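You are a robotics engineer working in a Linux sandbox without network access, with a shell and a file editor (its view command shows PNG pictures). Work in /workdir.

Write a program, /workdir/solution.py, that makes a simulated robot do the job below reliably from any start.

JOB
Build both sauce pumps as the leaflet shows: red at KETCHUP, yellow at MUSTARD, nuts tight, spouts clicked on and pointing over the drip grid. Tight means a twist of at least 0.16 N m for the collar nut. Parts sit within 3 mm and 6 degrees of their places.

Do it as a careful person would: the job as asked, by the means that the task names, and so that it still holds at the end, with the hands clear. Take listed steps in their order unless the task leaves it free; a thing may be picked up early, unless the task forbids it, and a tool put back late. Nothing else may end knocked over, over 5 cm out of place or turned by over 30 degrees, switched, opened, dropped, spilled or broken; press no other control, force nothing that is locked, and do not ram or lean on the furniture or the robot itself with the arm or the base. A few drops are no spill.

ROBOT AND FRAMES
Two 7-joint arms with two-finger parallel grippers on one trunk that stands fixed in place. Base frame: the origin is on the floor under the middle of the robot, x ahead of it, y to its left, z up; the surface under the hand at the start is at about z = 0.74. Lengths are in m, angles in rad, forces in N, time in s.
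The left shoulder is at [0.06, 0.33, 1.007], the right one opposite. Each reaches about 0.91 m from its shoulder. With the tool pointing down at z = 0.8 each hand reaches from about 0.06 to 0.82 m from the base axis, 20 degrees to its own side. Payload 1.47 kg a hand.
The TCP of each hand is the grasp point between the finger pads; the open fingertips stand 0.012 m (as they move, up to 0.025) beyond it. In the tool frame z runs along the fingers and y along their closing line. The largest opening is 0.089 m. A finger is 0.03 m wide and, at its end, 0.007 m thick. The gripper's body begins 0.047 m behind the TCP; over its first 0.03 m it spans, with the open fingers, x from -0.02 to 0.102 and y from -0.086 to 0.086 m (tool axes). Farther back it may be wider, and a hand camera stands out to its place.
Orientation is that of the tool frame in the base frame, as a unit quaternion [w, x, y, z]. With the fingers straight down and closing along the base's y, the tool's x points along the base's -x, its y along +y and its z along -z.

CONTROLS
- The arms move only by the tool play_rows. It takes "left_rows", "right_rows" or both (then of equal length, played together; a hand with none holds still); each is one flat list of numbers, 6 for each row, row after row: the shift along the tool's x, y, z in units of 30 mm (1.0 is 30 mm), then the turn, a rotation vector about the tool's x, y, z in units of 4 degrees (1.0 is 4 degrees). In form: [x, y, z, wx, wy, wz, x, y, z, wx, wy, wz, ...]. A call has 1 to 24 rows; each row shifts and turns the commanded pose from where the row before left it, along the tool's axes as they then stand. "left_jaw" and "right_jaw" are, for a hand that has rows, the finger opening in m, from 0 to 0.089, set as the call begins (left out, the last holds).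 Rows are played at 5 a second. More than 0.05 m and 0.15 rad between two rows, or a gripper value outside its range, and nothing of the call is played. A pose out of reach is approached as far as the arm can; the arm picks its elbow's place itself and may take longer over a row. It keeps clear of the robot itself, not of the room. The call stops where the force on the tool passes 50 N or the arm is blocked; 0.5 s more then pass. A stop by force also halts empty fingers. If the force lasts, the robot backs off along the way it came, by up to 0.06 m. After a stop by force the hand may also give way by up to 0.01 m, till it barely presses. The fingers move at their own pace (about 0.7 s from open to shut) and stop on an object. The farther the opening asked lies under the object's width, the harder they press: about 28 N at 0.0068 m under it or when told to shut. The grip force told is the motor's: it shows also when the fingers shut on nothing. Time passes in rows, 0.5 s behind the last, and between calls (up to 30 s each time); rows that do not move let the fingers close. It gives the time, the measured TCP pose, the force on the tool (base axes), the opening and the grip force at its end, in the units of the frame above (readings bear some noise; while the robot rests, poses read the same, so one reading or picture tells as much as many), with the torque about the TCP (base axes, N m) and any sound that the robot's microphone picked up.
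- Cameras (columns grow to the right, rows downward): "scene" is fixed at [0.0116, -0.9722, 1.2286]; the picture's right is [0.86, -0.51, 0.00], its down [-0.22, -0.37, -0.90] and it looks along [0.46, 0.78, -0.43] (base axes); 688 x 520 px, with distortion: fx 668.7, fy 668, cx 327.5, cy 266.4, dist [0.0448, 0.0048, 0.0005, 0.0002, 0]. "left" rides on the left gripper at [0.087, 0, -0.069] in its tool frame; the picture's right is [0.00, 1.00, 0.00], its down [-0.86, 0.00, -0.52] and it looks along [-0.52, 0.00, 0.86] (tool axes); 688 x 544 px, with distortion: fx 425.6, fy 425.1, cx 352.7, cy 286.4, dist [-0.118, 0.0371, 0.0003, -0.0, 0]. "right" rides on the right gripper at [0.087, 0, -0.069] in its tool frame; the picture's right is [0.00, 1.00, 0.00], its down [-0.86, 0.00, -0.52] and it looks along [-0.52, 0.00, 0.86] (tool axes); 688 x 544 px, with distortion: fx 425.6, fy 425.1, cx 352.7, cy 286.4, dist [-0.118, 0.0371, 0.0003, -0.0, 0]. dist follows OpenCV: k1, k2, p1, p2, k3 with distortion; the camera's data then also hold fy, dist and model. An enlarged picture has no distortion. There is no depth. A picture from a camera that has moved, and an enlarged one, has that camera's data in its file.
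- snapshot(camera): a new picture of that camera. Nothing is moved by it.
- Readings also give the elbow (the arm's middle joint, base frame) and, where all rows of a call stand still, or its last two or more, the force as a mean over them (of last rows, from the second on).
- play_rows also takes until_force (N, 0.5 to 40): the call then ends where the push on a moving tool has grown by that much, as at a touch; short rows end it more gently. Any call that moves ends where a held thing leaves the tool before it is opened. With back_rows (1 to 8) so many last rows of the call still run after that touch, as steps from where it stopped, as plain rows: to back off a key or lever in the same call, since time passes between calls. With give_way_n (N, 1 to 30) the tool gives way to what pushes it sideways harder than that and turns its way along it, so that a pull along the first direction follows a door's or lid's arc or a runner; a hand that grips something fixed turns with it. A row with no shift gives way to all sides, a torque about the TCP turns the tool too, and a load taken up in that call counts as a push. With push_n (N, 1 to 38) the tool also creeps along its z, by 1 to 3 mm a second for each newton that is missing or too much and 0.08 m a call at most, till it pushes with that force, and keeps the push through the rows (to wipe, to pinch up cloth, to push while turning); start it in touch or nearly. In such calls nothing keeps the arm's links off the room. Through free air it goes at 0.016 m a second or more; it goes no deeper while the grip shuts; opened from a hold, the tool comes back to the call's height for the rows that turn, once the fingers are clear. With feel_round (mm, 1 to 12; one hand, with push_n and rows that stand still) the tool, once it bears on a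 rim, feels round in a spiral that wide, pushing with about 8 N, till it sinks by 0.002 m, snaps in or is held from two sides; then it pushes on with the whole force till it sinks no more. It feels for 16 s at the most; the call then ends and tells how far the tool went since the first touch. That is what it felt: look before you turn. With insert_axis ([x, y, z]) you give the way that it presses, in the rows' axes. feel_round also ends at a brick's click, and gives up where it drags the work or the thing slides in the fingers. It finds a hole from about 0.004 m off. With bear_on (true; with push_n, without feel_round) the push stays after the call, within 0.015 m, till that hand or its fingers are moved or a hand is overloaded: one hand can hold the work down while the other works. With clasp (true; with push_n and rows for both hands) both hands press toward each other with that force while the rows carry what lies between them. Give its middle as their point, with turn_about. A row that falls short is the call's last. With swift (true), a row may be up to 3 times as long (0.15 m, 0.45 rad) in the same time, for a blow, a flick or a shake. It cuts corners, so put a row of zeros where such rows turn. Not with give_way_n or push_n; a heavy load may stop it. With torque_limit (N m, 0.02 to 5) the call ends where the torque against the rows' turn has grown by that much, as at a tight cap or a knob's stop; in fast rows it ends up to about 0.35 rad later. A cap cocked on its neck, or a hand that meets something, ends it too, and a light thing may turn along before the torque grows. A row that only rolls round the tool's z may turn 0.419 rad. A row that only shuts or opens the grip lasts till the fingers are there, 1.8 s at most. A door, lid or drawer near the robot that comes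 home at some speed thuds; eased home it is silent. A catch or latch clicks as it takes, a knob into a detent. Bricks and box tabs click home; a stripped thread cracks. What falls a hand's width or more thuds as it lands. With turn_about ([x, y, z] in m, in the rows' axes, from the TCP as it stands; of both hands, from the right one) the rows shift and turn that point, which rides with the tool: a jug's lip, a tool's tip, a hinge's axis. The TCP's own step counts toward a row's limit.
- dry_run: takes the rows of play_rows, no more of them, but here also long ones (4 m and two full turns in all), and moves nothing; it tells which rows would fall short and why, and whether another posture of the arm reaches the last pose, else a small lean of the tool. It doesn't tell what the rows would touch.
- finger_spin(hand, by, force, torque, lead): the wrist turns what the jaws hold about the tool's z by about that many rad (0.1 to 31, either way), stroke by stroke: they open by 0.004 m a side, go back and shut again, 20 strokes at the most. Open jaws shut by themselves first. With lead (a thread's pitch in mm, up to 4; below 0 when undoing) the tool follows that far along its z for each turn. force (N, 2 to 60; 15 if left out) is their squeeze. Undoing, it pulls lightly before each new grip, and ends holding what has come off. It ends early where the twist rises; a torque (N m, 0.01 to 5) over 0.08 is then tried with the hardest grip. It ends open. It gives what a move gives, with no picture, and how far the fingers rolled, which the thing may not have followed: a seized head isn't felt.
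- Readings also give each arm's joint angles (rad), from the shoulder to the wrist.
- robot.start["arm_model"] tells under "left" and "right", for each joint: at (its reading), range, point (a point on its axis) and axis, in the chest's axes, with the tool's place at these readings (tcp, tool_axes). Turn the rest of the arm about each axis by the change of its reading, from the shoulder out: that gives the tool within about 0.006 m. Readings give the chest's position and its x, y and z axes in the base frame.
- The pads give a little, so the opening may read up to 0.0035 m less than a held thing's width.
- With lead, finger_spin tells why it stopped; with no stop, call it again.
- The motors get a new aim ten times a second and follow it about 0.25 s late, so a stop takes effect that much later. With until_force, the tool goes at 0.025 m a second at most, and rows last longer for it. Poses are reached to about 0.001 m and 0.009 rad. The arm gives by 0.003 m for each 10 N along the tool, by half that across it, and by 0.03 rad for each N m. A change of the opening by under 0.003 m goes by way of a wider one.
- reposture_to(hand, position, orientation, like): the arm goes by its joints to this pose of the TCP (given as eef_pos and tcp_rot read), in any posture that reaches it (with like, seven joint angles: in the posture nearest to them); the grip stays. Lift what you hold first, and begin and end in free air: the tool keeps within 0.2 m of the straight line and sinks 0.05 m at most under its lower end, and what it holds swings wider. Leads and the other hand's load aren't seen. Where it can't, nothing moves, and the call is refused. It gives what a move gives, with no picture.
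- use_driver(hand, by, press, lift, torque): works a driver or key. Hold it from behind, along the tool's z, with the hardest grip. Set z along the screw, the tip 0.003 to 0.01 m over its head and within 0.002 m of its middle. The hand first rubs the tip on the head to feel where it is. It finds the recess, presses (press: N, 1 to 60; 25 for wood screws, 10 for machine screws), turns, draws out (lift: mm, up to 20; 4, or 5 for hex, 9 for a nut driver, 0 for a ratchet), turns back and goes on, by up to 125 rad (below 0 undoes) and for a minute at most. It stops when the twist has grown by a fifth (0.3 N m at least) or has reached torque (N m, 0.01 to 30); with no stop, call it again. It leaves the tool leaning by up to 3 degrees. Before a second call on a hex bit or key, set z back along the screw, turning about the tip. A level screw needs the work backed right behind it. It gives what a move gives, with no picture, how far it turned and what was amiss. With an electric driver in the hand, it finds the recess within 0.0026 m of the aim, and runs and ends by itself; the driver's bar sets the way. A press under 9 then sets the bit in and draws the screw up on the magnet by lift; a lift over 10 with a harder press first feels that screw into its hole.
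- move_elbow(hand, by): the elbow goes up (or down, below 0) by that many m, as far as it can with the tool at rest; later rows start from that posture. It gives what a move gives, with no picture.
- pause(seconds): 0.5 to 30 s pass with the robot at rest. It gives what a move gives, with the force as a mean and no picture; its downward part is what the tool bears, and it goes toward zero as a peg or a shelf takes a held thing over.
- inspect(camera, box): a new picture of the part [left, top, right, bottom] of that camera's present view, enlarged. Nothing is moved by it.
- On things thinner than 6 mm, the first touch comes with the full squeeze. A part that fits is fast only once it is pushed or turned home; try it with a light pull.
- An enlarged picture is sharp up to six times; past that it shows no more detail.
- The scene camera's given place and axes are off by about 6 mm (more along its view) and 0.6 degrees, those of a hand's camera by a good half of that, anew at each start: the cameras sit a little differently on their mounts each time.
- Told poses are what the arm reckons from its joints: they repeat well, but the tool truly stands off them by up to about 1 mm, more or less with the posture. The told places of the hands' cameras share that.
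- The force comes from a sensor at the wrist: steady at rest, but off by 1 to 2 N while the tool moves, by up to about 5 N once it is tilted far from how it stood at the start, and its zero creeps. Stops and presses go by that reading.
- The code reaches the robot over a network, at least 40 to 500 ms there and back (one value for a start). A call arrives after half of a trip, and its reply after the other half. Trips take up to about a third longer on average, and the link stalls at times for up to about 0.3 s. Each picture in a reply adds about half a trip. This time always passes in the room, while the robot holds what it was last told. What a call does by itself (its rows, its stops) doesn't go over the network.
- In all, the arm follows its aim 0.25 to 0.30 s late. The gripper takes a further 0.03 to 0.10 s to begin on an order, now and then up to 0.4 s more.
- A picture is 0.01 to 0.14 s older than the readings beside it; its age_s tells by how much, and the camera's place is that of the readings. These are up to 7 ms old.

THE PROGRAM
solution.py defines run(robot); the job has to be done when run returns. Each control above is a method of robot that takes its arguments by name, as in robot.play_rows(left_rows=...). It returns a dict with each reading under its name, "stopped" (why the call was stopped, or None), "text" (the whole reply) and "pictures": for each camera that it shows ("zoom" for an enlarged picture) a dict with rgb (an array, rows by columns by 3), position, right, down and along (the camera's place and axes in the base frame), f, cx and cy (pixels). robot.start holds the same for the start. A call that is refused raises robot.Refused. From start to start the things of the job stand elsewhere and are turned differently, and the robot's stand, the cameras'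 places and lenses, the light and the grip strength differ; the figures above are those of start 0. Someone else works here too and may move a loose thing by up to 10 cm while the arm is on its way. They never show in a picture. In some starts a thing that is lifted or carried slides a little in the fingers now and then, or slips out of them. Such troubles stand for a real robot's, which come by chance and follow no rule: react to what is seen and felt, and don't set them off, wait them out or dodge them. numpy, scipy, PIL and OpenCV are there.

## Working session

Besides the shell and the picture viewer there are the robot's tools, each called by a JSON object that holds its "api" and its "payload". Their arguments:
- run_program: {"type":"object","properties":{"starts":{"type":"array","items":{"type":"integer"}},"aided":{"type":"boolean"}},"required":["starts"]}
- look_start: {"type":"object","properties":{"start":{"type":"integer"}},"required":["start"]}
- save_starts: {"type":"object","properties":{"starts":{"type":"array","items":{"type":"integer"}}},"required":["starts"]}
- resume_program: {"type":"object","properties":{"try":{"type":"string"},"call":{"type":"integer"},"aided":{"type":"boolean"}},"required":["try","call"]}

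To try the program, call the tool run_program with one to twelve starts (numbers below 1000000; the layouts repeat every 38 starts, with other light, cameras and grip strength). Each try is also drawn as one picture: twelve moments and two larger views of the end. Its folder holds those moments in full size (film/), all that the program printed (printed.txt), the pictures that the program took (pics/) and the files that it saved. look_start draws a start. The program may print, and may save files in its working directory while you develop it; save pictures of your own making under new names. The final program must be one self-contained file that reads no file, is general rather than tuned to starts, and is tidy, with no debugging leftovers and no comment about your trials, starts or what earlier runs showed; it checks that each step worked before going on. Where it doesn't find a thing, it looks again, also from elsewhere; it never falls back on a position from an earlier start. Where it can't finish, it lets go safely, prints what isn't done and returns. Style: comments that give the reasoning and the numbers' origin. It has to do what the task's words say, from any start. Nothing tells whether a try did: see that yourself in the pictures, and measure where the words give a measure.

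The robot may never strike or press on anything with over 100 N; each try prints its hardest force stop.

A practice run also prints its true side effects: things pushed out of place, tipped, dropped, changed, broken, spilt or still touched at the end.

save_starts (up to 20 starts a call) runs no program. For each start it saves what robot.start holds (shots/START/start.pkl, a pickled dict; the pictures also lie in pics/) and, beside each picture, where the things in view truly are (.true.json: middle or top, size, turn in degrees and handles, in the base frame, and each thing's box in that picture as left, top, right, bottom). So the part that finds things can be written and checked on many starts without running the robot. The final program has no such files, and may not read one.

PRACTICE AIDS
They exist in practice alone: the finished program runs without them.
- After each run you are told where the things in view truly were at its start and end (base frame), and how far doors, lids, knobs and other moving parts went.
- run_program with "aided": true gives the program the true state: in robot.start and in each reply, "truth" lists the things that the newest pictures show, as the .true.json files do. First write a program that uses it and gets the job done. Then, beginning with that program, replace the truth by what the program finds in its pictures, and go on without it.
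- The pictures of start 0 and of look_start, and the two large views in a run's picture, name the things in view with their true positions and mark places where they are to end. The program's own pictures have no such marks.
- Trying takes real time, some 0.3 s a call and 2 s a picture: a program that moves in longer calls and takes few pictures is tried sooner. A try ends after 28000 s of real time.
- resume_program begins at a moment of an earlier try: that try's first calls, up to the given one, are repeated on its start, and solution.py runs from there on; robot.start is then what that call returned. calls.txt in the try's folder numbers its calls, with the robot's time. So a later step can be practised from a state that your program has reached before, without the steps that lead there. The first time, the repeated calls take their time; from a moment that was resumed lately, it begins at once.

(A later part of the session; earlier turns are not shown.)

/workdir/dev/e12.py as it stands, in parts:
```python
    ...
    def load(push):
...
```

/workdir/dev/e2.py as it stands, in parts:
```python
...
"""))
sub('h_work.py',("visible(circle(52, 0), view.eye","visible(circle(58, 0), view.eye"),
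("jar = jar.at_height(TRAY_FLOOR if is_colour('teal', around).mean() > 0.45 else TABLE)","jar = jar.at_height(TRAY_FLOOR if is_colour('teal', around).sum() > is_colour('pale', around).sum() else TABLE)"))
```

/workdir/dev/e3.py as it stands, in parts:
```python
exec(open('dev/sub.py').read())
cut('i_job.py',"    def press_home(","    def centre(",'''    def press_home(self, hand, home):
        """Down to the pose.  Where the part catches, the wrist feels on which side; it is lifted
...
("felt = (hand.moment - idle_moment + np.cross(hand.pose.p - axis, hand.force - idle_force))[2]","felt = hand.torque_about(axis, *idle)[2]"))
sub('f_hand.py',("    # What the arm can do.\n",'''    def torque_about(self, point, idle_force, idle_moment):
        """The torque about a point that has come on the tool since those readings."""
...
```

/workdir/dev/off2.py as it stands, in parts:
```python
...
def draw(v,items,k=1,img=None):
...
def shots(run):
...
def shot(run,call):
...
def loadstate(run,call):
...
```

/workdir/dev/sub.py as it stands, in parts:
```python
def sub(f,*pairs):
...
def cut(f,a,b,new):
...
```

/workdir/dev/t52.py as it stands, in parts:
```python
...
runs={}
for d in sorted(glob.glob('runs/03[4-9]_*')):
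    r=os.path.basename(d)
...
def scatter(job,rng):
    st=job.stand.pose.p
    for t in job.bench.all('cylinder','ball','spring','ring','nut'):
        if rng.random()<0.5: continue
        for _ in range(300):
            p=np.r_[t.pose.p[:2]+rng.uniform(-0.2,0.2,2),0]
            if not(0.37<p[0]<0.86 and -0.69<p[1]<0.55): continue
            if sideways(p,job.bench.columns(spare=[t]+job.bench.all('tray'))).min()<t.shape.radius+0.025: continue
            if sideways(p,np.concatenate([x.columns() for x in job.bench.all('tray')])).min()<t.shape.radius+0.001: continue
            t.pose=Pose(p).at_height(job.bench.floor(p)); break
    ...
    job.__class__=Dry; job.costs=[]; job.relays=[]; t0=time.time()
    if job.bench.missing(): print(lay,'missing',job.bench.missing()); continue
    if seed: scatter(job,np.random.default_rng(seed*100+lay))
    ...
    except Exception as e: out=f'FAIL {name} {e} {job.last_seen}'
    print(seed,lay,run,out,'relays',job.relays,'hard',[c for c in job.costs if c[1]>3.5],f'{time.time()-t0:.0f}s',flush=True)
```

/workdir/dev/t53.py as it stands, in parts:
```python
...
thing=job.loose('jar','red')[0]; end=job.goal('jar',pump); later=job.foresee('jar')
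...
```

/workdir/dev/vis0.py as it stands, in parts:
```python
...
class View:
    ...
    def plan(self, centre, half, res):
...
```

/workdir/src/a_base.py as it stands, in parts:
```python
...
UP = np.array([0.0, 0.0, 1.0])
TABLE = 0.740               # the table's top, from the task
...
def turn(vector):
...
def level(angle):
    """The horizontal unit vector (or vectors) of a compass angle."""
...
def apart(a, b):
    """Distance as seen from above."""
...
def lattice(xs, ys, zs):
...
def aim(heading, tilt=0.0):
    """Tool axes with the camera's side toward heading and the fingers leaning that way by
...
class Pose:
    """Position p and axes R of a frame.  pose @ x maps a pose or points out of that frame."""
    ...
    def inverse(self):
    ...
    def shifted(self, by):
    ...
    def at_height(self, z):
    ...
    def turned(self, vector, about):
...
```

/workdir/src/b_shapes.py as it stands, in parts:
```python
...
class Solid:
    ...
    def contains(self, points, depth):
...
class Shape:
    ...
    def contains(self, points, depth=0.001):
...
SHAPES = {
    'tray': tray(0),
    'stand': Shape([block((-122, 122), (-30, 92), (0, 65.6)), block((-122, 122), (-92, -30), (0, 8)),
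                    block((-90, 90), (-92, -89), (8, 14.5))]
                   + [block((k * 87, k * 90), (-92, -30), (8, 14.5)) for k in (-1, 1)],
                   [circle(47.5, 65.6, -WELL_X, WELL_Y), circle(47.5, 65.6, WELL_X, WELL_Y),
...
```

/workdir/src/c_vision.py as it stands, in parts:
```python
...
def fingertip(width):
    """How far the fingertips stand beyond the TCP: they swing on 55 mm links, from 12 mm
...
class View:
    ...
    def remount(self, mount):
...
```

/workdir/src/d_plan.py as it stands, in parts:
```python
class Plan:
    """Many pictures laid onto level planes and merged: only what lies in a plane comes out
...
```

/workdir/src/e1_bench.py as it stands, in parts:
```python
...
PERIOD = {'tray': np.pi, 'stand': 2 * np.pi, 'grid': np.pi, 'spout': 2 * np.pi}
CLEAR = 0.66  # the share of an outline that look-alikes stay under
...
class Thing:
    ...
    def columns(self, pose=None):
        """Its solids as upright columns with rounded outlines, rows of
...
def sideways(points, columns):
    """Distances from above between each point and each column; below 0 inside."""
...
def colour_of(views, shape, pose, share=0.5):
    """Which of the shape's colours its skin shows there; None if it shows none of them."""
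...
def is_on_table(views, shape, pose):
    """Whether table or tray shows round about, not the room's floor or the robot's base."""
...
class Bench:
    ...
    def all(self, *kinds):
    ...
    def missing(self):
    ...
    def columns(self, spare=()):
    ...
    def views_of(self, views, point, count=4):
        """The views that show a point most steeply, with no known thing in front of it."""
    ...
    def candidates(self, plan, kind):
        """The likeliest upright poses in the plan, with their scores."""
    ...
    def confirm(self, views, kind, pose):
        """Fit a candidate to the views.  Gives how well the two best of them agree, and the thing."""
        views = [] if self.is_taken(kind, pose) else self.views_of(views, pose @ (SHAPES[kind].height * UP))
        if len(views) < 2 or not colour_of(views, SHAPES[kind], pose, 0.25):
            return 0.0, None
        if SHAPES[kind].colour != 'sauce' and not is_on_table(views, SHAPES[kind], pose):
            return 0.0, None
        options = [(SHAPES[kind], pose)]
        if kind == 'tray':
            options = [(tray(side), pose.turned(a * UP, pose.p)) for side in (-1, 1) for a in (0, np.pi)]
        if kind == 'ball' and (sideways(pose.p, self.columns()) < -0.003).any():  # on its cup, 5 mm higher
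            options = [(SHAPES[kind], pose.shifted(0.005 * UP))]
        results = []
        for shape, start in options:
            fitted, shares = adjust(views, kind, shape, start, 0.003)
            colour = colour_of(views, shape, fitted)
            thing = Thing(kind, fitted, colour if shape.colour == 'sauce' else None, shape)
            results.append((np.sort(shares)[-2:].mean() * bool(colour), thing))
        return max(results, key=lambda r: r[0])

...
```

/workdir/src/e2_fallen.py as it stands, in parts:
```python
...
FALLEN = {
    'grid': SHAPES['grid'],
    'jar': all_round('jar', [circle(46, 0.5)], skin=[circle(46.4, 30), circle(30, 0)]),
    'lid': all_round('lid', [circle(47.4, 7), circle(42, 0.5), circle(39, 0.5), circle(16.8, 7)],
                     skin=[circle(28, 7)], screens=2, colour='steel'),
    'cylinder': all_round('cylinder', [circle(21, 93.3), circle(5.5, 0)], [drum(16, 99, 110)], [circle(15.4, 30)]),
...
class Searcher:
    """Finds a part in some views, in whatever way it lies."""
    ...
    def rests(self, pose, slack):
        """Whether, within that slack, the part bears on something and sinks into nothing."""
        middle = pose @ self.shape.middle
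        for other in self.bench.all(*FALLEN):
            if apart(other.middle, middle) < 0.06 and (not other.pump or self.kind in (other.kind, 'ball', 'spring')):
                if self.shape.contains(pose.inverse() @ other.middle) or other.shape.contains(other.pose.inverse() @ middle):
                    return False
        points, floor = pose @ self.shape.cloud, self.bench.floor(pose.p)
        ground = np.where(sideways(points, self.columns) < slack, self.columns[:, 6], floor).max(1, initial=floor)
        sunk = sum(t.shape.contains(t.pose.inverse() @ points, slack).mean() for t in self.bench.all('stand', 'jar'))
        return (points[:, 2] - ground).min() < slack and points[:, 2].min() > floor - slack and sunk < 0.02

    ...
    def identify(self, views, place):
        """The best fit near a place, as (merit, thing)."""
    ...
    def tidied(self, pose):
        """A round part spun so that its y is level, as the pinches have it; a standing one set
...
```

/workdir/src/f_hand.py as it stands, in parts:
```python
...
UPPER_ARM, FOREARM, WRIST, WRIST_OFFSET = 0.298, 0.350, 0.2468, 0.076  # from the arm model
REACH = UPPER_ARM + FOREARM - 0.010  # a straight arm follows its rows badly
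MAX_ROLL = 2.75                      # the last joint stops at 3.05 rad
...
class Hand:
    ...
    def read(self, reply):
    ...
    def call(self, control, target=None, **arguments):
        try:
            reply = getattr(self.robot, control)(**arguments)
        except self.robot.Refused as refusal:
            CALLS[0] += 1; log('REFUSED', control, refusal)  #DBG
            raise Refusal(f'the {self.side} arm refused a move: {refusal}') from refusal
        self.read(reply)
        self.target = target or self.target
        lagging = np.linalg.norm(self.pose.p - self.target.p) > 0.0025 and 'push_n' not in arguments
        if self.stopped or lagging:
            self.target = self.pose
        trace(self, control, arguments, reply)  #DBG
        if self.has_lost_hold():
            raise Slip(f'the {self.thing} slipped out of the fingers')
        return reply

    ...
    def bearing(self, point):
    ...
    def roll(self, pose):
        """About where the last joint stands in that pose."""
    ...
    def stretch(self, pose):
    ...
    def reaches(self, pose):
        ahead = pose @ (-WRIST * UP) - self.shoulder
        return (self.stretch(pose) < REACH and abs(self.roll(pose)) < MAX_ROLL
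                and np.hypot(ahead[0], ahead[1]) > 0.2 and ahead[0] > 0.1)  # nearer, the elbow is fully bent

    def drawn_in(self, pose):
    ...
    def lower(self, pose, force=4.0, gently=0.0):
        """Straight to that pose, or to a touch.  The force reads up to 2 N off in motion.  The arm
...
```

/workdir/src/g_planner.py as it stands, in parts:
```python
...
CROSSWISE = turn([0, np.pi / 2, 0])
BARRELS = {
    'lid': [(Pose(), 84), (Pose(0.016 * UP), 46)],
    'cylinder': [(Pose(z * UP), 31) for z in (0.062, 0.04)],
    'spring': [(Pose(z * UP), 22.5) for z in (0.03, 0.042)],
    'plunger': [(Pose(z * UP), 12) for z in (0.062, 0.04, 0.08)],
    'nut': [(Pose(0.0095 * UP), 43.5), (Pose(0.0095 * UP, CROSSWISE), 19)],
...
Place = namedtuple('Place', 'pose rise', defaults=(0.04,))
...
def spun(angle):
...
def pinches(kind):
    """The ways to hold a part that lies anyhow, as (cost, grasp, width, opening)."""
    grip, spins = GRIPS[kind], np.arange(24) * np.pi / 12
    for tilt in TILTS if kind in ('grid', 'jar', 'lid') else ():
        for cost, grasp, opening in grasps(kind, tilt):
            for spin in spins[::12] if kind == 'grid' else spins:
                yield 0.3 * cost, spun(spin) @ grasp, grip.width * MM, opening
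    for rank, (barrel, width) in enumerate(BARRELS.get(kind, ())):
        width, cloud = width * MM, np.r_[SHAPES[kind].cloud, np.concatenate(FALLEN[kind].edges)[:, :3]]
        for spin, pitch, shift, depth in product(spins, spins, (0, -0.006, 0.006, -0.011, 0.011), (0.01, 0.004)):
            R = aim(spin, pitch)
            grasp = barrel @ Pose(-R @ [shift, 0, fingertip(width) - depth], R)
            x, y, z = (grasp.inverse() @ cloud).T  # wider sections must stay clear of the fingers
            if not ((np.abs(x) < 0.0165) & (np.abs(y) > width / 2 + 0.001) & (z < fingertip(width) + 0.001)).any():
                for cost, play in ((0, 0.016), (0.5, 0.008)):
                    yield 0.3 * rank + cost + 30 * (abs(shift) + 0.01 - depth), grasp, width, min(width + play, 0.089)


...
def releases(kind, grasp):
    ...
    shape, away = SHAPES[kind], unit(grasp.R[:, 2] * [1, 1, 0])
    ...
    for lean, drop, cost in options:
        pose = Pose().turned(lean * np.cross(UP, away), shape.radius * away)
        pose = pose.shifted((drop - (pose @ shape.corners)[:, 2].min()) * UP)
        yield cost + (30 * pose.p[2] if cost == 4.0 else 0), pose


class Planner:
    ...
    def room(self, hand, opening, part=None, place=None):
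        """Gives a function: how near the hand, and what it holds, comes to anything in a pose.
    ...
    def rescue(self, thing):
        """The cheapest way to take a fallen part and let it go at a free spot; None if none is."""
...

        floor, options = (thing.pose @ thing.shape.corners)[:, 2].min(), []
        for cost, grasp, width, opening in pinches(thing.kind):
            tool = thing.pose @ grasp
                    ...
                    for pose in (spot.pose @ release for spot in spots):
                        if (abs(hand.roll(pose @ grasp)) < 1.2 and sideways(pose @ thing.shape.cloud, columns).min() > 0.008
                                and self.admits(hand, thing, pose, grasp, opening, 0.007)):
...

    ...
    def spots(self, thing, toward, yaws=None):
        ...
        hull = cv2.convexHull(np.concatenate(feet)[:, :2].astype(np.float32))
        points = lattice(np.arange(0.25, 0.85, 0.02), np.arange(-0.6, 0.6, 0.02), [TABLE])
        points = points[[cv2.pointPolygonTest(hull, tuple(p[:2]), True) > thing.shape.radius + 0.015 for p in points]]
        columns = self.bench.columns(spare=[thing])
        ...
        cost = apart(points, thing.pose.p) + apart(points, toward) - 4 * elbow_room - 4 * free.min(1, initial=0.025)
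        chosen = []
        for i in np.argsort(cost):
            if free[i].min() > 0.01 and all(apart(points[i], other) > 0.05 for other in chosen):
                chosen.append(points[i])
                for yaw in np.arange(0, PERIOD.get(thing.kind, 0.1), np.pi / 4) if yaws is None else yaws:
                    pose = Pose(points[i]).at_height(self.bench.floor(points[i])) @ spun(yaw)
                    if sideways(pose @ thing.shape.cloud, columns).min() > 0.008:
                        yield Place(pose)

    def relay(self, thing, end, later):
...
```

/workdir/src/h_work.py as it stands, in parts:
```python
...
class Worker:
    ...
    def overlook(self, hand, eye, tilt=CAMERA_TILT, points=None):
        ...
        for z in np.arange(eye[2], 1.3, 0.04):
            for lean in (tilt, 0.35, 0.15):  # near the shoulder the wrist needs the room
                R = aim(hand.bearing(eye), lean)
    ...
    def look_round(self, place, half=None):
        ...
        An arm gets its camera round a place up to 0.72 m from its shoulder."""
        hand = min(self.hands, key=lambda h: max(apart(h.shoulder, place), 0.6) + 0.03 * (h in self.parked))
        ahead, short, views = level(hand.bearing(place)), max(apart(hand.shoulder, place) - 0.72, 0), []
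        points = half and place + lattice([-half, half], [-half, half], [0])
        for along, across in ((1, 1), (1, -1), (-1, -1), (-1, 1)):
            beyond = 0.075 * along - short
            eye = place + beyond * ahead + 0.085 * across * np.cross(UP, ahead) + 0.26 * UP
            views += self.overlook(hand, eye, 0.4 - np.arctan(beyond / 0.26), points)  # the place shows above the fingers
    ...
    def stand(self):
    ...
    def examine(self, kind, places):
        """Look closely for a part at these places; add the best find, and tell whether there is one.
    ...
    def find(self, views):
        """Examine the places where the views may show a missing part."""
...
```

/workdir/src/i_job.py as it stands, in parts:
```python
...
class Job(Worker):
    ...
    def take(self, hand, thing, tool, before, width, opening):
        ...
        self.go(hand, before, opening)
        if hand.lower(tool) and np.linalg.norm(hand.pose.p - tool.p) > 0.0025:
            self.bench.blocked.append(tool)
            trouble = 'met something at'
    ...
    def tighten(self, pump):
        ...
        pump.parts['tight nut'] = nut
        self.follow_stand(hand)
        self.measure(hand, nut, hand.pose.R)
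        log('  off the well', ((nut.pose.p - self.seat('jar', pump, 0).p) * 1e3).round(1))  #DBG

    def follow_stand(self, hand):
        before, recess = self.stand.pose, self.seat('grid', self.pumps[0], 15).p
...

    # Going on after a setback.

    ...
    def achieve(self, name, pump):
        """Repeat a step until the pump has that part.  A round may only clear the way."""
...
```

```bash
cd /workdir; cat > dev/t55.py <<'E'
exec(open('/workdir/dev/off2.py').read())
run='040_start36'; job=loadstate(run,132); S=shots(run)
calls=[c for c in S if c<80]
views=[shot(run,c) for c in calls]
for v in views: v.remount(job.hands[v.side=='left'].mount)
views=[v for v in views if v.eye[2]>1.1]
print([(v.number,v.eye.round(2).tolist()) for v in views])
job.bench.things=[t for t in job.bench.things if not (t.kind=='cylinder' and t.fallen)]
P=Pose([0.226,-0.26,TABLE]); sh=SHAPES['cylinder']
vs=job.bench.views_of(views,P@(sh.height*UP)); print([v.number for v in vs])
print(colour_of(vs,sh,P,0.25),is_on_table(vs,sh,P),job.bench.confirm(views,'cylinder',P))
eyes=np.array([v.eye for v in views]); plan=Plan(views,eyes.min(0)-0.2,eyes.max(0)+0.2,0.0012); print(plan.low)
for i,(p,s) in zip(range(8),job.bench.candidates(plan,'cylinder')): print(p,s,job.bench.confirm(views,'cylinder',p)[0])
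ims=[cv2.resize(draw(v,[(sh,P)]),None,fx=.66,fy=.66) for v in sorted(views,key=lambda v:apart(v.eye,P.p))[:3]]
cv2.imwrite('v/a.png',np.hstack(ims)[...,::-1])
E
python dev/t55.py
```

```text
[(4, [0.36, -0.62, 1.19]), (7, [0.56, -0.62, 1.19]), (10, [0.76, -0.62, 1.19]), (13, [0.76, -0.39, 1.19]), (16, [0.56, -0.38, 1.19]), (19, [0.36, -0.14, 1.19]), (22, [0.56, -0.14, 1.19]), (25, [0.76, -0.14, 1.19]), (43, [0.36, 0.5, 1.2]), (46, [0.56, 0.5, 1.2]), (49, [0.76, 0.5, 1.2]), (52, [0.76, 0.28, 1.2]), (55, [0.56, 0.28, 1.2]), (58, [0.36, 0.06, 1.2]), (61, [0.56, 0.06, 1.2]), (64, [0.76, 0.06, 1.2])]
[19]
pale True (0.0, None)
[ 0.1587 -0.8249]
[227.1 -258.5 740.0 y0.0 t0.0] 0.83112305 0.0
[728.7 305.5 740.0 y0.0 t0.0] 0.768865 0.0
[365.1 -239.3 744.0 y0.0 t0.0] 0.5124507 0.0
[531.9 252.7 744.0 y0.0 t0.0] 0.50660145 0.0
[461.1 -372.5 744.0 y0.0 t0.0] 0.4161598 0.0
[582.3 687.1 740.0 y0.0 t0.0] 0.38708878 0.0
[399.9 484.3 740.0 y0.0 t0.0] 0.37023723 0.0
[414.3 414.7 744.0 y0.0 t0.0] 0.34794375 0.0
```

View /workdir/v/a.png

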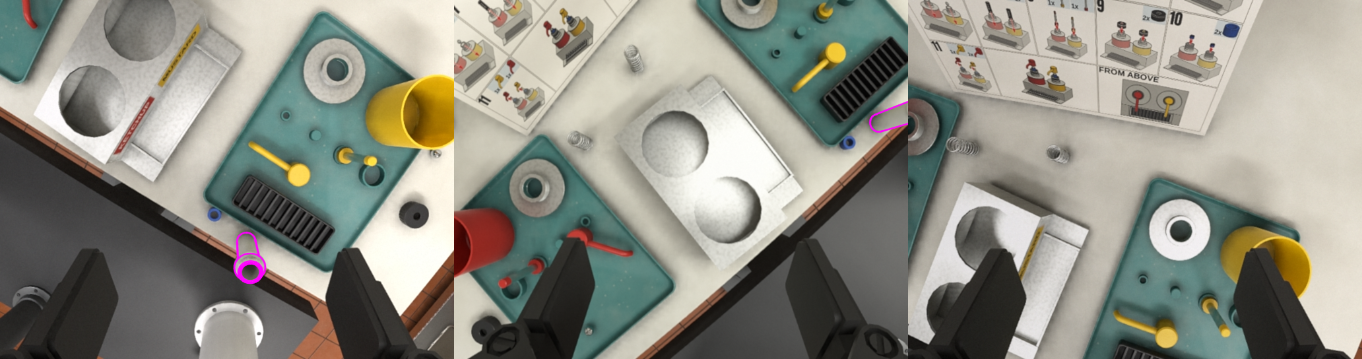

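```bash
cd /workdir; for d in runs/03[4-9]_* runs/040_*; do s=$(grep -h "^SETBACK" $d/log.txt 2>/dev/null | cut -c9-70 | sed 's/ out of the fingers//; s/^the //' | head -6 | tr '\n' ';'); [ -n "$s" ] && echo "$(basename $d): $s $(grep -h '^END' $d/log.txt | grep -o "'spout'" | wc -l)"; done; grep -v "^    c" runs/040_start32/log.txt | cut -c1-170 | sed -n '/STEP jar red/,$p' | head -40
```

```text
034_start13: grid slipped;lid is not where it was seen;no lid was found;fingers did not close on the yellow plunger;red plunger does not go in;red plunger does not go in; 0
034_start2: fingers met something at the red jar;red jar is not where it was seen;fingers met something at the lid;lid is not where it was seen;cylinder does not go in;left arm refused a move: row 1 steps farther than a row ca; 0
034_start9: fingers met something at the grid;fingers did not close on the ring;fingers did not close on the ring;fingers met something at the red spout; 0
035_start2: right hand was stopped: stopped (right hand): the force on;fingers did not close on the red spout; 0
036_start10: fingers met something at the grid;grid is not where it was seen;grid slipped; 0
036_start12: red jar is not on its seat;yellow plunger slipped;no hand can move the ring;no hand can move the ring;no hand can move the ring; 0
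036_start14: lid slipped;fingers met something at the ball;red plunger slipped;nut slipped; 2
036_start15: lid slipped;lid slipped;cylinder is not on its seat;ball is not on its seat;no ball stands ready;no ball stands ready; 0
036_start3: fingers did not close on the grid;grid is not where it was seen;lid is not on its seat;fingers did not close on the lid;fingers did not close on the lid; 0
036_start5: ball slipped;no hand can move the ball;no hand can move the ball;no hand can move the ball; 0
036_start8: cylinder is not on its seat;spring slipped;nut slipped; 2
037_start21: fingers met something at the grid; 2
037_start22: no ball stands ready;no hand can move the ball;no hand can move the ball; 0
037_start24: lid slipped;red plunger does not go in;red plunger is not where it was seen;ring does not go in; 2
037_start25: nut does not come tight;yellow spout is not where it was seen; 2
037_start27: spring is not on its seat;fingers did not close on the spring;fingers did not close on the spring;fingers did not close on the spring;fingers did not close on the spring;fingers did not close on the spring; 0
039_start11: fingers did not close on the nut;nut is not where it was seen; 2
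039_start16: fingers did not close on the red jar;red jar is not where it was seen;plunger is not where it was seen;red spout slipped;red spout slipped;plunger is not where it was seen; 0
039_start60: red jar slipped;red spout is not on its seat;right hand was stopped: stopped (right hand): the force on;right hand was stopped: stopped in row 3 (right hand): the;right hand was stopped: stopped in row 3 (right hand): the;right hand was stopped: stopped in row 4 (right hand): the; 0
039_start62: red plunger does not go in;nut is not where it was seen; 2
039_start63: plunger is not where it was seen;yellow spout slipped;no spout stands ready;no spout stands ready; 1
039_start65: plunger is not where it was seen;plunger is not where it was seen;plunger is not where it was seen;red spout slipped;no spout stands ready;no spout stands ready; 0
039_start7: fingers met something at the ball;fingers met something at the ball;fingers met something at the ball;fingers met something at the ball;fingers met something at the ball;no ball stands ready; 0
040_start19: stand is not where it was seen;lid slipped;yellow plunger slipped; 2
040_start30: stand is not where it was seen;lid slipped; 2
040_start32: grid slipped;fingers met something at the grid;red jar slipped;no jar stands ready;no jar stands ready; 0
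040_start34: red jar slipped;yellow spout is askew; 2
040_start36: no hand can move the cylinder;fingers did not close on the cylinder;fingers met something at the cylinder; 0
040_start37: no hand can move the red jar;no hand can move the red jar;no hand can move the red jar; 0
STEP jar red c196 cpu 139 wall 816
ROUTE red jar [664.3 306.3 744.0 y0.0 t0.0] left [0.0 43.7 103.1 y0.0 t0.0] cost 0.18 opening 0.03
  measure stand c200 share 0.68 any [582.2 -8.3 740.0 y-176.2 t0.0] moved [-0.5  0.2  0. ] 
  measure red jar c203 share 0.99 red [664.6 305.9 744.0 y0.0 t0.0] moved [ 0.3 -0.4  0. ] 
  ref red jar c208 share 0.92
SETBACK the red jar slipped out of the fingers
SEARCH [217, 220, 223, 226, 229, 232, 235, 238, 243, 246, 249, 252, 255, 258, 261, 264] 16
   jar 0.24/0.24
  suspects jar 0.67 [679.0, 319.0, 790.0] 0.18 [695.0, 342.0, 790.0] 0.10 [693.0, 309.0, 791.0] 0.03 [681.0, 299.0, 801.0] -0.07 [685.0, 282.0, 810.0]
  examined jar c277 0.69 red jar [649.7 279.1 787.9 y-125.5 t86.2] 0.07 
SETBACK no jar stands ready
SEARCH [280, 283, 286, 289, 292, 295, 298, 301, 305, 308, 311, 314, 317, 320, 323, 326] 16
   jar 0.22/0.25
  suspects jar 0.68 [679.0, 319.0, 791.0] 0.15 [686.0, 314.0, 791.0] 0.10 [681.0, 302.0, 796.0] -0.02 [697.0, 344.0, 804.0] -0.05 [660.0, 354.0, 814.0]
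  examined jar c339 0.71 red jar [649.9 279.3 787.7 y-125.4 t85.9] 0.07 
SETBACK no jar stands ready
END [['grid'], []] cpu 381
```

```bash
cd /workdir; cat > /tmp/e1.py <<'E'
exec(open('dev/sub.py').read())
sub('e1_bench.py',
("""        if len(views) < 2 or not colour_of(views, SHAPES[kind], pose, 0.25):""","""        if not views or not colour_of(views, SHAPES[kind], pose, 0.25):"""),
("""        \"\"\"Fit a candidate to the views.  Gives how well the two best of them agree, and the thing.\"\"\"""",
 """        \"\"\"Fit a candidate to the views.  Gives how well the two best of them agree, and the thing.
        One view alone never makes a clear find.\"\"\""""),
("""            results.append((np.sort(shares)[-2:].mean() * bool(colour), thing))""",
 """            results.append((np.sort(np.r_[shares, 0.3 * shares.max()])[-2:].mean() * bool(colour), thing))"""))
sub('e2_fallen.py',
("""        middle = pose @ self.shape.middle
        for other in self.bench.all(*FALLEN):
            if apart(other.middle, middle) < 0.06 and (not other.pump or self.kind in (other.kind, 'ball', 'spring')):
                if self.shape.contains(pose.inverse() @ other.middle) or other.shape.contains(other.pose.inverse() @ middle):
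                    return False
        points, floor = pose @ self.shape.cloud, self.bench.floor(pose.p)
""","""        middle, points, floor = pose @ self.shape.middle, pose @ self.shape.cloud, self.bench.floor(pose.p)
        for other in self.bench.all(*FALLEN):
            if apart(other.middle, middle) < 0.08 and (not other.pump or self.kind in (other.kind, 'ball', 'spring')):
                if (self.shape.contains(pose.inverse() @ other.middle) or other.shape.contains(other.pose.inverse() @ middle)
                        or other.shape.contains(other.pose.inverse() @ points, min(slack, 0.006)).mean() > 0.04):
                    return False
"""))
sub('f_hand.py',
("""        ahead = pose @ (-WRIST * UP) - self.shoulder
        return (self.stretch(pose) < REACH and abs(self.roll(pose)) < MAX_ROLL
                and np.hypot(ahead[0], ahead[1]) > 0.2 and ahead[0] > 0.1)  # nearer, the elbow is fully bent
""","""        \"\"\"Nearer than 0.2 m to its shoulder the elbow is fully bent; the other shoulder needs more room.\"\"\"
        wrist = pose @ (-WRIST * UP)
        return (self.stretch(pose) < REACH and abs(self.roll(pose)) < MAX_ROLL and wrist[0] > self.shoulder[0] + 0.1
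                and apart(wrist, self.shoulder) > 0.2 and apart(wrist, self.shoulder * [1, -1, 1]) > 0.27)
"""))
sub('h_work.py',
("""            for lean in (tilt, 0.35, 0.15):  # near""","""            for lean in (tilt, 0.35, 0.15, 0.0):  # near"""),
("""        An arm gets its camera round a place up to 0.72 m from its shoulder.\"\"\"""","""        An arm gets its camera round a place from 0.38 to 0.72 m from its shoulder.\"\"\""""),
("""        ahead, short, views = level(hand.bearing(place)), max(apart(hand.shoulder, place) - 0.72, 0), []
        points = half and place + lattice([-half, half], [-half, half], [0])
""","""        ahead, distance, views = level(hand.bearing(place)), apart(hand.shoulder, place), []
        points = half and place + lattice([-half, half], [-half, half], [0])
"""),
("""            beyond = 0.075 * along - short
""","""            beyond = 0.075 * along + np.clip(distance, 0.38, 0.72) - distance
"""),
("""max(apart(h.shoulder, place), 0.6) + 0.03""","""max(apart(h.shoulder, place), 0.57) + 0.03"""))
sub('g_planner.py',
("""BARRELS = {
""","""BARRELS = {
    'jar': [(Pose(0.05 * UP), 87)],  # wider than the jaws, it is taken 16 mm short of its axis
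"""),
("""        for spin, pitch, shift, depth in product(spins, spins, (0, -0.006, 0.006, -0.011, 0.011), (0.01, 0.004)):""",
 """        depths = (-0.016,) if kind == 'jar' else (0.01, 0.004)
        for spin, pitch, shift, depth in product(spins, spins, (0, -0.006, 0.006, -0.011, 0.011), depths):"""),
("""np.arange(0.25, 0.85, 0.02), np.arange(-0.6, 0.6, 0.02), [TABLE])""","""np.arange(0.25, 0.85, 0.01), np.arange(-0.6, 0.6, 0.01), [TABLE])"""),
("""True) > thing.shape.radius + 0.015 for p""","""True) > 0.4 * thing.shape.radius + 0.02 for p"""),
("""        for i in np.argsort(cost):
            if free[i].min() > 0.01 and all(apart(points[i], other) > 0.05 for other in chosen):
                chosen.append(points[i])
                for yaw in np.arange(0, PERIOD.get(thing.kind, 0.1), np.pi / 4) if yaws is None else yaws:
                    pose = Pose(points[i]).at_height(self.bench.floor(points[i])) @ spun(yaw)
                    if sideways(pose @ thing.shape.cloud, columns).min() > 0.008:
                        yield Place(pose)
""","""        points = points[np.argsort(cost)][free.min(1)[np.argsort(cost)] > 0.009]
        while len(points):
            spot = Pose(points[0]).at_height(self.bench.floor(points[0]))
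            points = points[apart(points, spot.p) > 0.05]
            for yaw in np.arange(0, PERIOD.get(thing.kind, 0.1), np.pi / 4) if yaws is None else yaws:
                if sideways(spot @ spun(yaw) @ thing.shape.cloud, columns).min() > 0.008:
                    yield Place(spot @ spun(yaw))
"""),
("""        chosen = []
""",""))
sub('i_job.py',
("""        if hand.lower(tool) and np.linalg.norm(hand.pose.p - tool.p) > 0.0025:""","""        hand.lower(tool)
        if np.linalg.norm(hand.pose.p - tool.p) > 0.0025:"""),
("""        self.follow_stand(hand)
""",""))
cut('i_job.py',"    def follow_stand","    # Going on after a setback","")
E
python /tmp/e1.py; cat dev/sub.py; python dev/t53.py; python dev/t55.py | cut -c1-600; sed -n '/def tighten/,/Going on/p' src/i_job.py | tail -14
```

```text
def sub(f,*pairs):
    f='/workdir/src/'+f; s=open(f).read()
    for a,b in pairs:
        assert a in s,(f,a)
        s=s.replace(a,b)
    open(f,'w').write(s)
def cut(f,a,b,new):
    f='/workdir/src/'+f; s=open(f).read(); i=s.index(a); j=s.index(b,i) if b else len(s)
    open(f,'w').write(s[:i]+new+s[j:])
[731.1 -160.3 748.0 y-178.2 t0.0]
[720.0 210.0 744.0 y0.0 t0.0] (np.float64(0.11), 'left') None None
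[490.0 -40.0 740.0 y0.0 t0.0] (np.float64(0.06), 'left') (np.float64(0.28), 'right') (np.float64(0.24), 'right')
[490.0 -90.0 740.0 y0.0 t0.0] (np.float64(0.06), 'left') (np.float64(0.29), 'right') (np.float64(0.24), 'right')
0.3 None
0.45 None
0.6 (np.float64(2.065871767568666), 'left', [-10.9 -43.7 107.2 y0.0 t34.4])
0.75 (np.float64(2.065871767568666), 'left', [-10.9 -43.7 107.2 y0.0 t34.4])
0.9 (np.float64(2.065871767568666), 'left', [-10.9 -43.7 107.2 y0.0 t34.4])
[(4, [0.36, -0.62, 1.19]), (7, [0.56, -0.62, 1.19]), (10, [0.76, -0.62, 1.19]), (13, [0.76, -0.39, 1.19]), (16, [0.56, -0.38, 1.19]), (19, [0.36, -0.14, 1.19]), (22, [0.56, -0.14, 1.19]), (25, [0.76, -0.14, 1.19]), (43, [0.36, 0.5, 1.2]), (46, [0.56, 0.5, 1.2]), (49, [0.76, 0.5, 1.2]), (52, [0.76, 0.28, 1.2]), (55, [0.56, 0.28, 1.2]), (58, [0.36, 0.06, 1.2]), (61, [0.56, 0.06, 1.2]), (64, [0.76, 0.06, 1.2])]
[19]
pale True (np.float64(0.4241967871485944), <__main__.Thing object at 0x7f832d560050>)
[ 0.1587 -0.8249]
[227.1 -258.5 740.0 y0.0 t0.0] 0.83112305 0.42550200803212856
[728.7 305.5 740.0 y0.0 t0.0] 0.768865 0.0
[365.1 -239.3 744.0 y0.0 t0.0] 0.5124507 0.0
[531.9 252.7 744.0 y0.0 t0.0] 0.50660145 0.0
[461.1 -372.5 744.0 y0.0 t0.0] 0.4161598 0.0
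[582.3 687.1 740.0 y0.0 t0.0] 0.38708878 0.0
[399.9 484.3 740.0 y0.0 t0.0] 0.37023723 0.0
[414.3 414.7 744.0 y0.0 t0.0] 0.34794375 0.0
            push = push if len(felt) == 3 - pressed else max(push - 3, 30)
            pressed += sum(twist > TIGHT for twist in felt)
            if pressed == 3:
                break
        hand.move(hand.target.shifted(0.055 * UP))
        nut.pose = nut.pose.at_height(foot)
        if pressed < 3:
            raise Setback('the nut does not come tight')
        nut.pose = nut.pose.at_height(NUT_HOME)
        pump.parts['tight nut'] = nut
        self.measure(hand, nut, hand.pose.R)
        log('  off the well', ((nut.pose.p - self.seat('jar', pump, 0).p) * 1e3).round(1))  #DBG

    # Going on after a setback.
```

```bash
cd /workdir; cat > /tmp/e2.py <<'E'
exec(open('dev/sub.py').read())
sub('e1_bench.py',
("""            results.append((np.sort(np.r_[shares, 0.3 * shares.max()])[-2:].mean() * bool(colour), thing))""",
 """            results.append((np.mean(sorted(shares)[-2:] if len(views) > 1 else [shares[0], CLEAR / 2]) * bool(colour), thing))"""),
("One view alone never makes a clear find.","One view alone hardly makes a clear find."))
E
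python /tmp/e2.py; ls runs/040_start32/state*; cat > dev/t56.py <<'E'
exec(open('/workdir/dev/off2.py').read())
job=loadstate('040_start32',277)
views=[shot('040_start32',c) for c in shots('040_start32') if 264<c<=277]; place=views[0].s['place']
m,thing=Searcher(job.bench,'jar').identify(views,place); print(m,thing.pose); job.bench.things.append(thing)
pickle.dump((thing.pose.p,thing.pose.R),open('/tmp/jar.pkl','wb'))
cv2.imwrite('v/a.png',np.hstack([cv2.resize(draw(v,[(FALLEN['jar'],thing.pose)]),None,fx=.5,fy=.5,interpolation=cv2.INTER_AREA) for v in views])[...,::-1])
for p in (job.planner,job.close_planner):
    t0=time.time(); r=p.rescue(thing); print(r and (r.hand.side,r.grasp,r.opening),time.time()-t0)
print(len(list(pinches('jar'))), sum(p[2]>0.05 for p in pinches('jar')))
E
python dev/t56.py
```

```text
runs/040_start32/state147.pkl
runs/040_start32/state160.pkl
runs/040_start32/state196.pkl
runs/040_start32/state264.pkl
runs/040_start32/state277.pkl
runs/040_start32/state326.pkl
runs/040_start32/state339.pkl
runs/040_start32/state78.pkl
0.6899603976043549 [649.7 279.1 787.9 y-125.5 t86.2]
  rescue red jar cost 2.66 left w87/89 tool [673.9 326.8 821.2 y46.3 t29.8] -> [638.3 321.7 799.1 y-45.0 t60.0] part [660.0 300.0 744.0 y150.0 t0.0]
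('left', [29.7 -8.0 55.1 y165.0 t60.0], 0.089) 3.8674845695495605
  rescue red jar cost 2.66 left w87/89 tool [673.9 326.8 821.2 y46.3 t29.8] -> [638.3 321.7 799.1 y-45.0 t60.0] part [660.0 300.0 744.0 y150.0 t0.0]
('left', [29.7 -8.0 55.1 y165.0 t60.0], 0.089) 4.389702558517456
2496 1248
```

View /workdir/v/a.png

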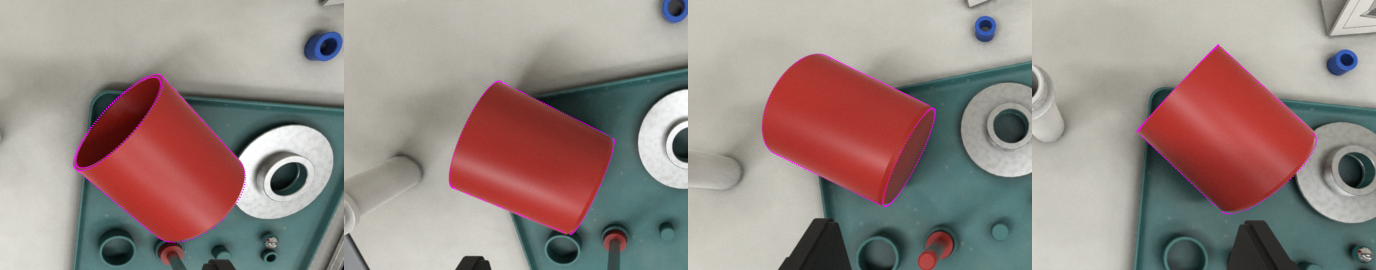

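```bash
cd /workdir; grep -H "rescue.*jar\|examined jar" runs/*/log.txt | cut -c1-200 | grep -v "t0.0\] 1.00" | head; grep -H "  release" runs/*/log.txt | wc -l; cat dev/x4.py; cat dev/mk.sh
```

```text
runs/039_start60/log.txt:  examined jar c331 0.64 red jar [620.7 74.8 789.1 y42.9 t89.1] 0.01 
runs/039_start60/log.txt:  rescue red jar cost 1.65 left w6/30 tool [572.2 -30.1 801.6 y42.9 t54.8] -> [561.2 147.6 851.2 y30.0 t34.4] part [530.0 180.0 744.0 y30.0 t0.0]
runs/040_start32/log.txt:  examined jar c277 0.69 red jar [649.7 279.1 787.9 y-125.5 t86.2] 0.07 
runs/040_start32/log.txt:  examined jar c339 0.71 red jar [649.9 279.3 787.7 y-125.4 t85.9] 0.07 
runs/040_start34/log.txt:  examined jar c229 0.82 red jar [500.6 -541.3 750.4 y-89.8 t8.8] 0.99 
runs/040_start34/log.txt:  rescue red jar cost 0.02 right w6/30 tool [456.8 -525.6 852.2 y-89.8 t8.8] -> [530.0 -543.7 847.1 y0.0 t0.0] part [530.0 -500.0 744.0 y0.0 t0.0]
34

# Practice harness: lets go of a carried part now and then.
_insert, _call = Job.insert, Hand.call
FUSE, CHANCE, RATE = [None], [None], 0.12
def insert(self, pump, route, sighted):
    if CHANCE[0] is None: CHANCE[0] = np.random.default_rng(int(self.stand.pose.p[0] * 1e3) + 1)
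    c, hand = CHANCE[0], route.hand
    if c.uniform() < RATE:
        goal = self.goal(hand.thing.kind, pump)
        end = goal.pose.shifted(goal.rise * UP) @ spun(route.last_spin) @ hand.hold.inverse()
        share = min(c.uniform(0, 1.15), 1.0); log('INDUCE', hand.thing, round(share, 2))
        last = hand.posture(hand.drawn_in(end)); room = self.planner.room(hand, hand.width)
        mid = hand.forward(hand.joints + share * (last - hand.joints))[0]
        goal = end if share == 1 else next(p for p in (mid.at_height(z) for z in np.arange(hand.pose.p[2], 1.2, 0.01)) if room(hand.drawn_in(p)) > 0.029)
        self.go(hand, hand.drawn_in(goal))
        log('DROP', hand.thing, hand.pose @ hand.hold); thing, hand.thing = hand.thing, None
        hand.follow(between(hand.target, hand.target.shifted(0.0 if share == 1 else 0.02 * unit((end.p - goal.p) * [1, 1, 0])), 0.01), hand.width + 0.006, still=3)
        hand.thing = thing
        hand.set_jaw(0.0)
    return _insert(self, pump, route, sighted)
Job.insert = insert
#!/bin/bash
# mk.sh [resume-state-path] [experiment-file] | final
cd /workdir
if [ "$1" = final ]; then cat src/*.py | grep -v '#DBG$' > solution.py
else cat src/*.py $2 > solution.py; [ -n "$1" ] && sed -i "s|^RESUME = None|RESUME = '/workdir/$1'|" solution.py; fi
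python3 -m py_compile solution.py && wc -l solution.py
```

```bash
cd /workdir; cat > /tmp/e3.py <<'E'
exec(open('dev/sub.py').read())
sub('g_planner.py',
("""    'jar': [(Pose(0.05 * UP), 87)],  # wider than the jaws, it is taken 16 mm short of its axis
""",""),
("""        depths = (-0.016,) if kind == 'jar' else (0.01, 0.004)
        for spin, pitch, shift, depth in product(spins, spins, (0, -0.006, 0.006, -0.011, 0.011), depths):""",
"""        for spin, pitch, shift, depth in product(spins, spins, (0, -0.006, 0.006, -0.011, 0.011), (0.01, 0.004)):"""),
("""    for rank, (barrel, width) in enumerate(BARRELS.get(kind, ())):""",
"""    for spin, pitch in product(spins, (-np.pi / 2, np.pi / 2)) if kind == 'jar' else ():
        R = aim(spin, pitch)  # 16 mm short of its axis the jar is 87 mm wide, and its sides slope by only 20 degrees
        yield 3.0, Pose(0.045 * UP - R @ [0, 0, fingertip(0.087) + 0.016], R), 0.087, 0.089
    for rank, (barrel, width) in enumerate(BARRELS.get(kind, ())):"""),
("""        pose = Pose().turned(lean * np.cross(UP, away), shape.radius * away)
        pose = pose.shifted((drop - (pose @ shape.corners)[:, 2].min()) * UP)
""","""        R = turn(lean * np.cross(UP, away))
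        pose = Pose(-R @ shape.middle, R).at_height(drop - (shape.corners @ R[2]).min())
"""),
("""        floor, options = (thing.pose @ thing.shape.corners)[:, 2].min(), []
""","""        def is_handy(hand, pose, grasp):
            if thing.kind == 'jar' and pose.R[2, 2] < 0.5:  # laid down again, its mouth is to face the arm
                return pose.R[:, 2] @ (hand.shoulder - pose.p) > 0.2 and apart(pose.p, hand.shoulder) > 0.5
            return abs(hand.roll(pose @ grasp)) < 1.2

        floor, options = (thing.pose @ thing.shape.corners)[:, 2].min(), []
"""),
("""                        if (abs(hand.roll(pose @ grasp)) < 1.2 and sideways(""","""                        if (is_handy(hand, pose, grasp) and sideways("""))
E
python /tmp/e3.py; cat > dev/t56.py <<'E'
exec(open('/workdir/dev/off2.py').read())
job=loadstate('040_start32',277)
thing=Thing('jar',Pose(*pickle.load(open('/tmp/jar.pkl','rb'))),'red'); job.bench.things.append(thing)
P=thing.pose; mid=thing.middle
for a in (0,-0.5,-0.95,-1.5):
  thing.pose=P.turned(a*UP,mid)
  for k in range(2):
    t0=time.time(); r=job.planner.rescue(thing); print(a,r and (r.hand.side,r.grasp,r.opening),time.time()-t0)
    if not r or r.release.R[2,2]>0.5: break
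    thing.pose=Searcher(job.bench,'jar').tidied(r.release)
E
python dev/t56.py
```

```text
  rescue red jar cost 5.32 left w87/89 tool [680.8 309.8 819.0 y54.5 t15.5] -> [639.3 320.7 809.2 y-45.0 t72.8] part [649.6 310.4 757.6 y119.3 t17.2]
0 ('left', [28.2 7.5 45.0 y-165.0 t90.0], 0.089) 1.0734593868255615
  rescue red jar cost 5.32 left w87/89 tool [675.7 309.9 819.0 y25.9 t15.5] -> [639.3 320.7 809.2 y-45.0 t72.8] part [649.6 310.4 757.6 y119.3 t17.2]
-0.5 ('left', [28.2 7.5 45.0 y-165.0 t90.0], 0.089) 0.9389612674713135
-0.95 None 1.4062035083770752
-1.5 None 1.3658714294433594
```

```bash
cd /workdir; python - <<'E'
s=open('dev/t52.py').read()
s=s.replace("glob.glob('runs/03[4-9]_*')","glob.glob('runs/03[4-9]_*')+glob.glob('runs/040_*')")
s=s.replace("""    st=job.stand.pose.p
""","""    st=job.stand.pose.p; trays=job.bench.all('tray'); edge=np.mean([t.pose.p[0] for t in trays])-0.2
    for _ in range(100):
        P=Pose([edge+rng.uniform(0.12,0.29),np.mean([t.pose.p[1] for t in trays])+rng.uniform(-0.05,0.05),TABLE],turn((rng.integers(4)*np.pi/2+rng.uniform(-.22,.22))*UP))
        C=P@job.stand.shape.cloud; others=[t for t in job.bench.things if t.kind in ('tray','leaflet','jar','lid','spout','grid','plunger')]
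        if C[:,0].min()>edge+0.01 and sideways(C,np.concatenate([t.columns() for t in others])).min()>0.004: job.stand.pose=P; break
    for t in job.bench.all('cylinder','ball','spring','ring','nut'):
        if sideways(t.pose.p,job.stand.columns()).min()<t.shape.radius+0.025: t.must=True
""")
s=s.replace("if rng.random()<0.5: continue","if rng.random()<0.5 and not hasattr(t,'must'): continue").replace("0.37<p[0]<0.86","edge+0.012<p[0]<0.86")
s=s.replace("    if job.bench.missing(): print","""    if lay==36:
        job.bench.things=[t for t in job.bench.things if not t.fallen]+[Thing('cylinder',Pose([0.226,-0.26,TABLE]))]
    if job.bench.missing(): print""")
s=s.replace("print(seed,lay,run,out,","print(seed,lay,run,job.stand.pose,out,")
open('dev/t52.py','w').write(s)
E
cat > dev/x5.py <<'E'

# Practice harness: only the fallen jar.
def build(self):
    self.examine('jar', [np.array([0.679, 0.319, 0.79])])
    self.achieve('jar', self.pumps[0])
Job.build = build
E
dev/mk.sh runs/040_start32/state264.pkl dev/x5.py
(OMP_NUM_THREADS=1 nohup python dev/t52.py 0 0 4 > /tmp/f0.txt 2>&1 &) ; (OMP_NUM_THREADS=1 nohup python dev/t52.py 0 1 4 > /tmp/f1.txt 2>&1 &); head -3 runs/040_start32/calls.txt
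```

```text
2453 solution.py
1 4.1 s reposture_to
2 8.0 s reposture_to
3 9.4 s pause
```

{"api": "resume_program", "payload": {"try": "040_start32", "call": 264, "aided": true}}

```text
start 32: the program ran to its end; ended at 721 s after 80 calls; force stops 0; side effects: none; picture: runs/041_start32/film.png
truly, at the start (base frame, m): sauce pump stand middle [0.582, -0.009, 0.773], turned -176.0 degrees; drip grid middle [0.463, -0.327, 0.753], turned -91.0 degrees; red sauce jar middle [0.664, 0.306, 0.794], turned -88.0 degrees; pump lid middle [0.668, 0.186, 0.755], turned -88.0 degrees; pump cylinder middle [0.674, 0.472, 0.796], turned -171.0 degrees; valve ball middle [0.595, 0.167, 0.752], turned 86.0 degrees; return spring middle [0.413, 0.042, 0.767], turned 28.0 degrees; red-tipped plunger middle [0.571, 0.269, 0.794], turned -88.0 degrees; portion ring middle [0.78, 0.189, 0.747], turned 78.0 degrees; yellow sauce jar middle [0.689, -0.392, 0.794], turned -91.0 degrees; pump lid middle [0.691, -0.272, 0.755], turned -91.0 degrees; pump cylinder middle [0.659, -0.545, 0.796], turned -90.0 degrees; valve ball middle [0.543, -0.141, 0.748], turned -15.0 degrees; return spring middle [0.752, -0.16, 0.767], turned -30.0 degrees; yellow-tipped plunger middle [0.594, -0.357, 0.794], turned -91.0 degrees; portion ring middle [0.398, -0.105, 0.747], turned -100.0 degrees
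truly, at the end (base frame, m): sauce pump stand middle [0.582, -0.009, 0.773], turned -176.0 degrees; drip grid middle [0.579, 0.05, 0.757], turned -176.0 degrees; red sauce jar middle [0.644, -0.035, 0.798], turned 8.0 degrees; pump lid middle [0.668, 0.185, 0.755], turned -88.0 degrees; pump cylinder middle [0.674, 0.472, 0.796], turned -171.0 degrees; valve ball middle [0.595, 0.167, 0.752], turned 86.0 degrees; return spring middle [0.413, 0.042, 0.767], turned 28.0 degrees; red-tipped plunger middle [0.571, 0.269, 0.794], turned -88.0 degrees; portion ring middle [0.78, 0.189, 0.747], turned 78.0 degrees; yellow sauce jar middle [0.689, -0.392, 0.794], turned -91.0 degrees; pump lid middle [0.691, -0.272, 0.755], turned -91.0 degrees; pump cylinder middle [0.659, -0.545, 0.796], turned -90.0 degrees; valve ball middle [0.543, -0.141, 0.748], turned -15.0 degrees; return spring middle [0.752, -0.16, 0.767], turned -30.0 degrees; yellow-tipped plunger middle [0.594, -0.357, 0.794], turned -91.0 degrees; portion ring middle [0.398, -0.105, 0.747], turned -100.0 degrees
Both pumps are built.
```

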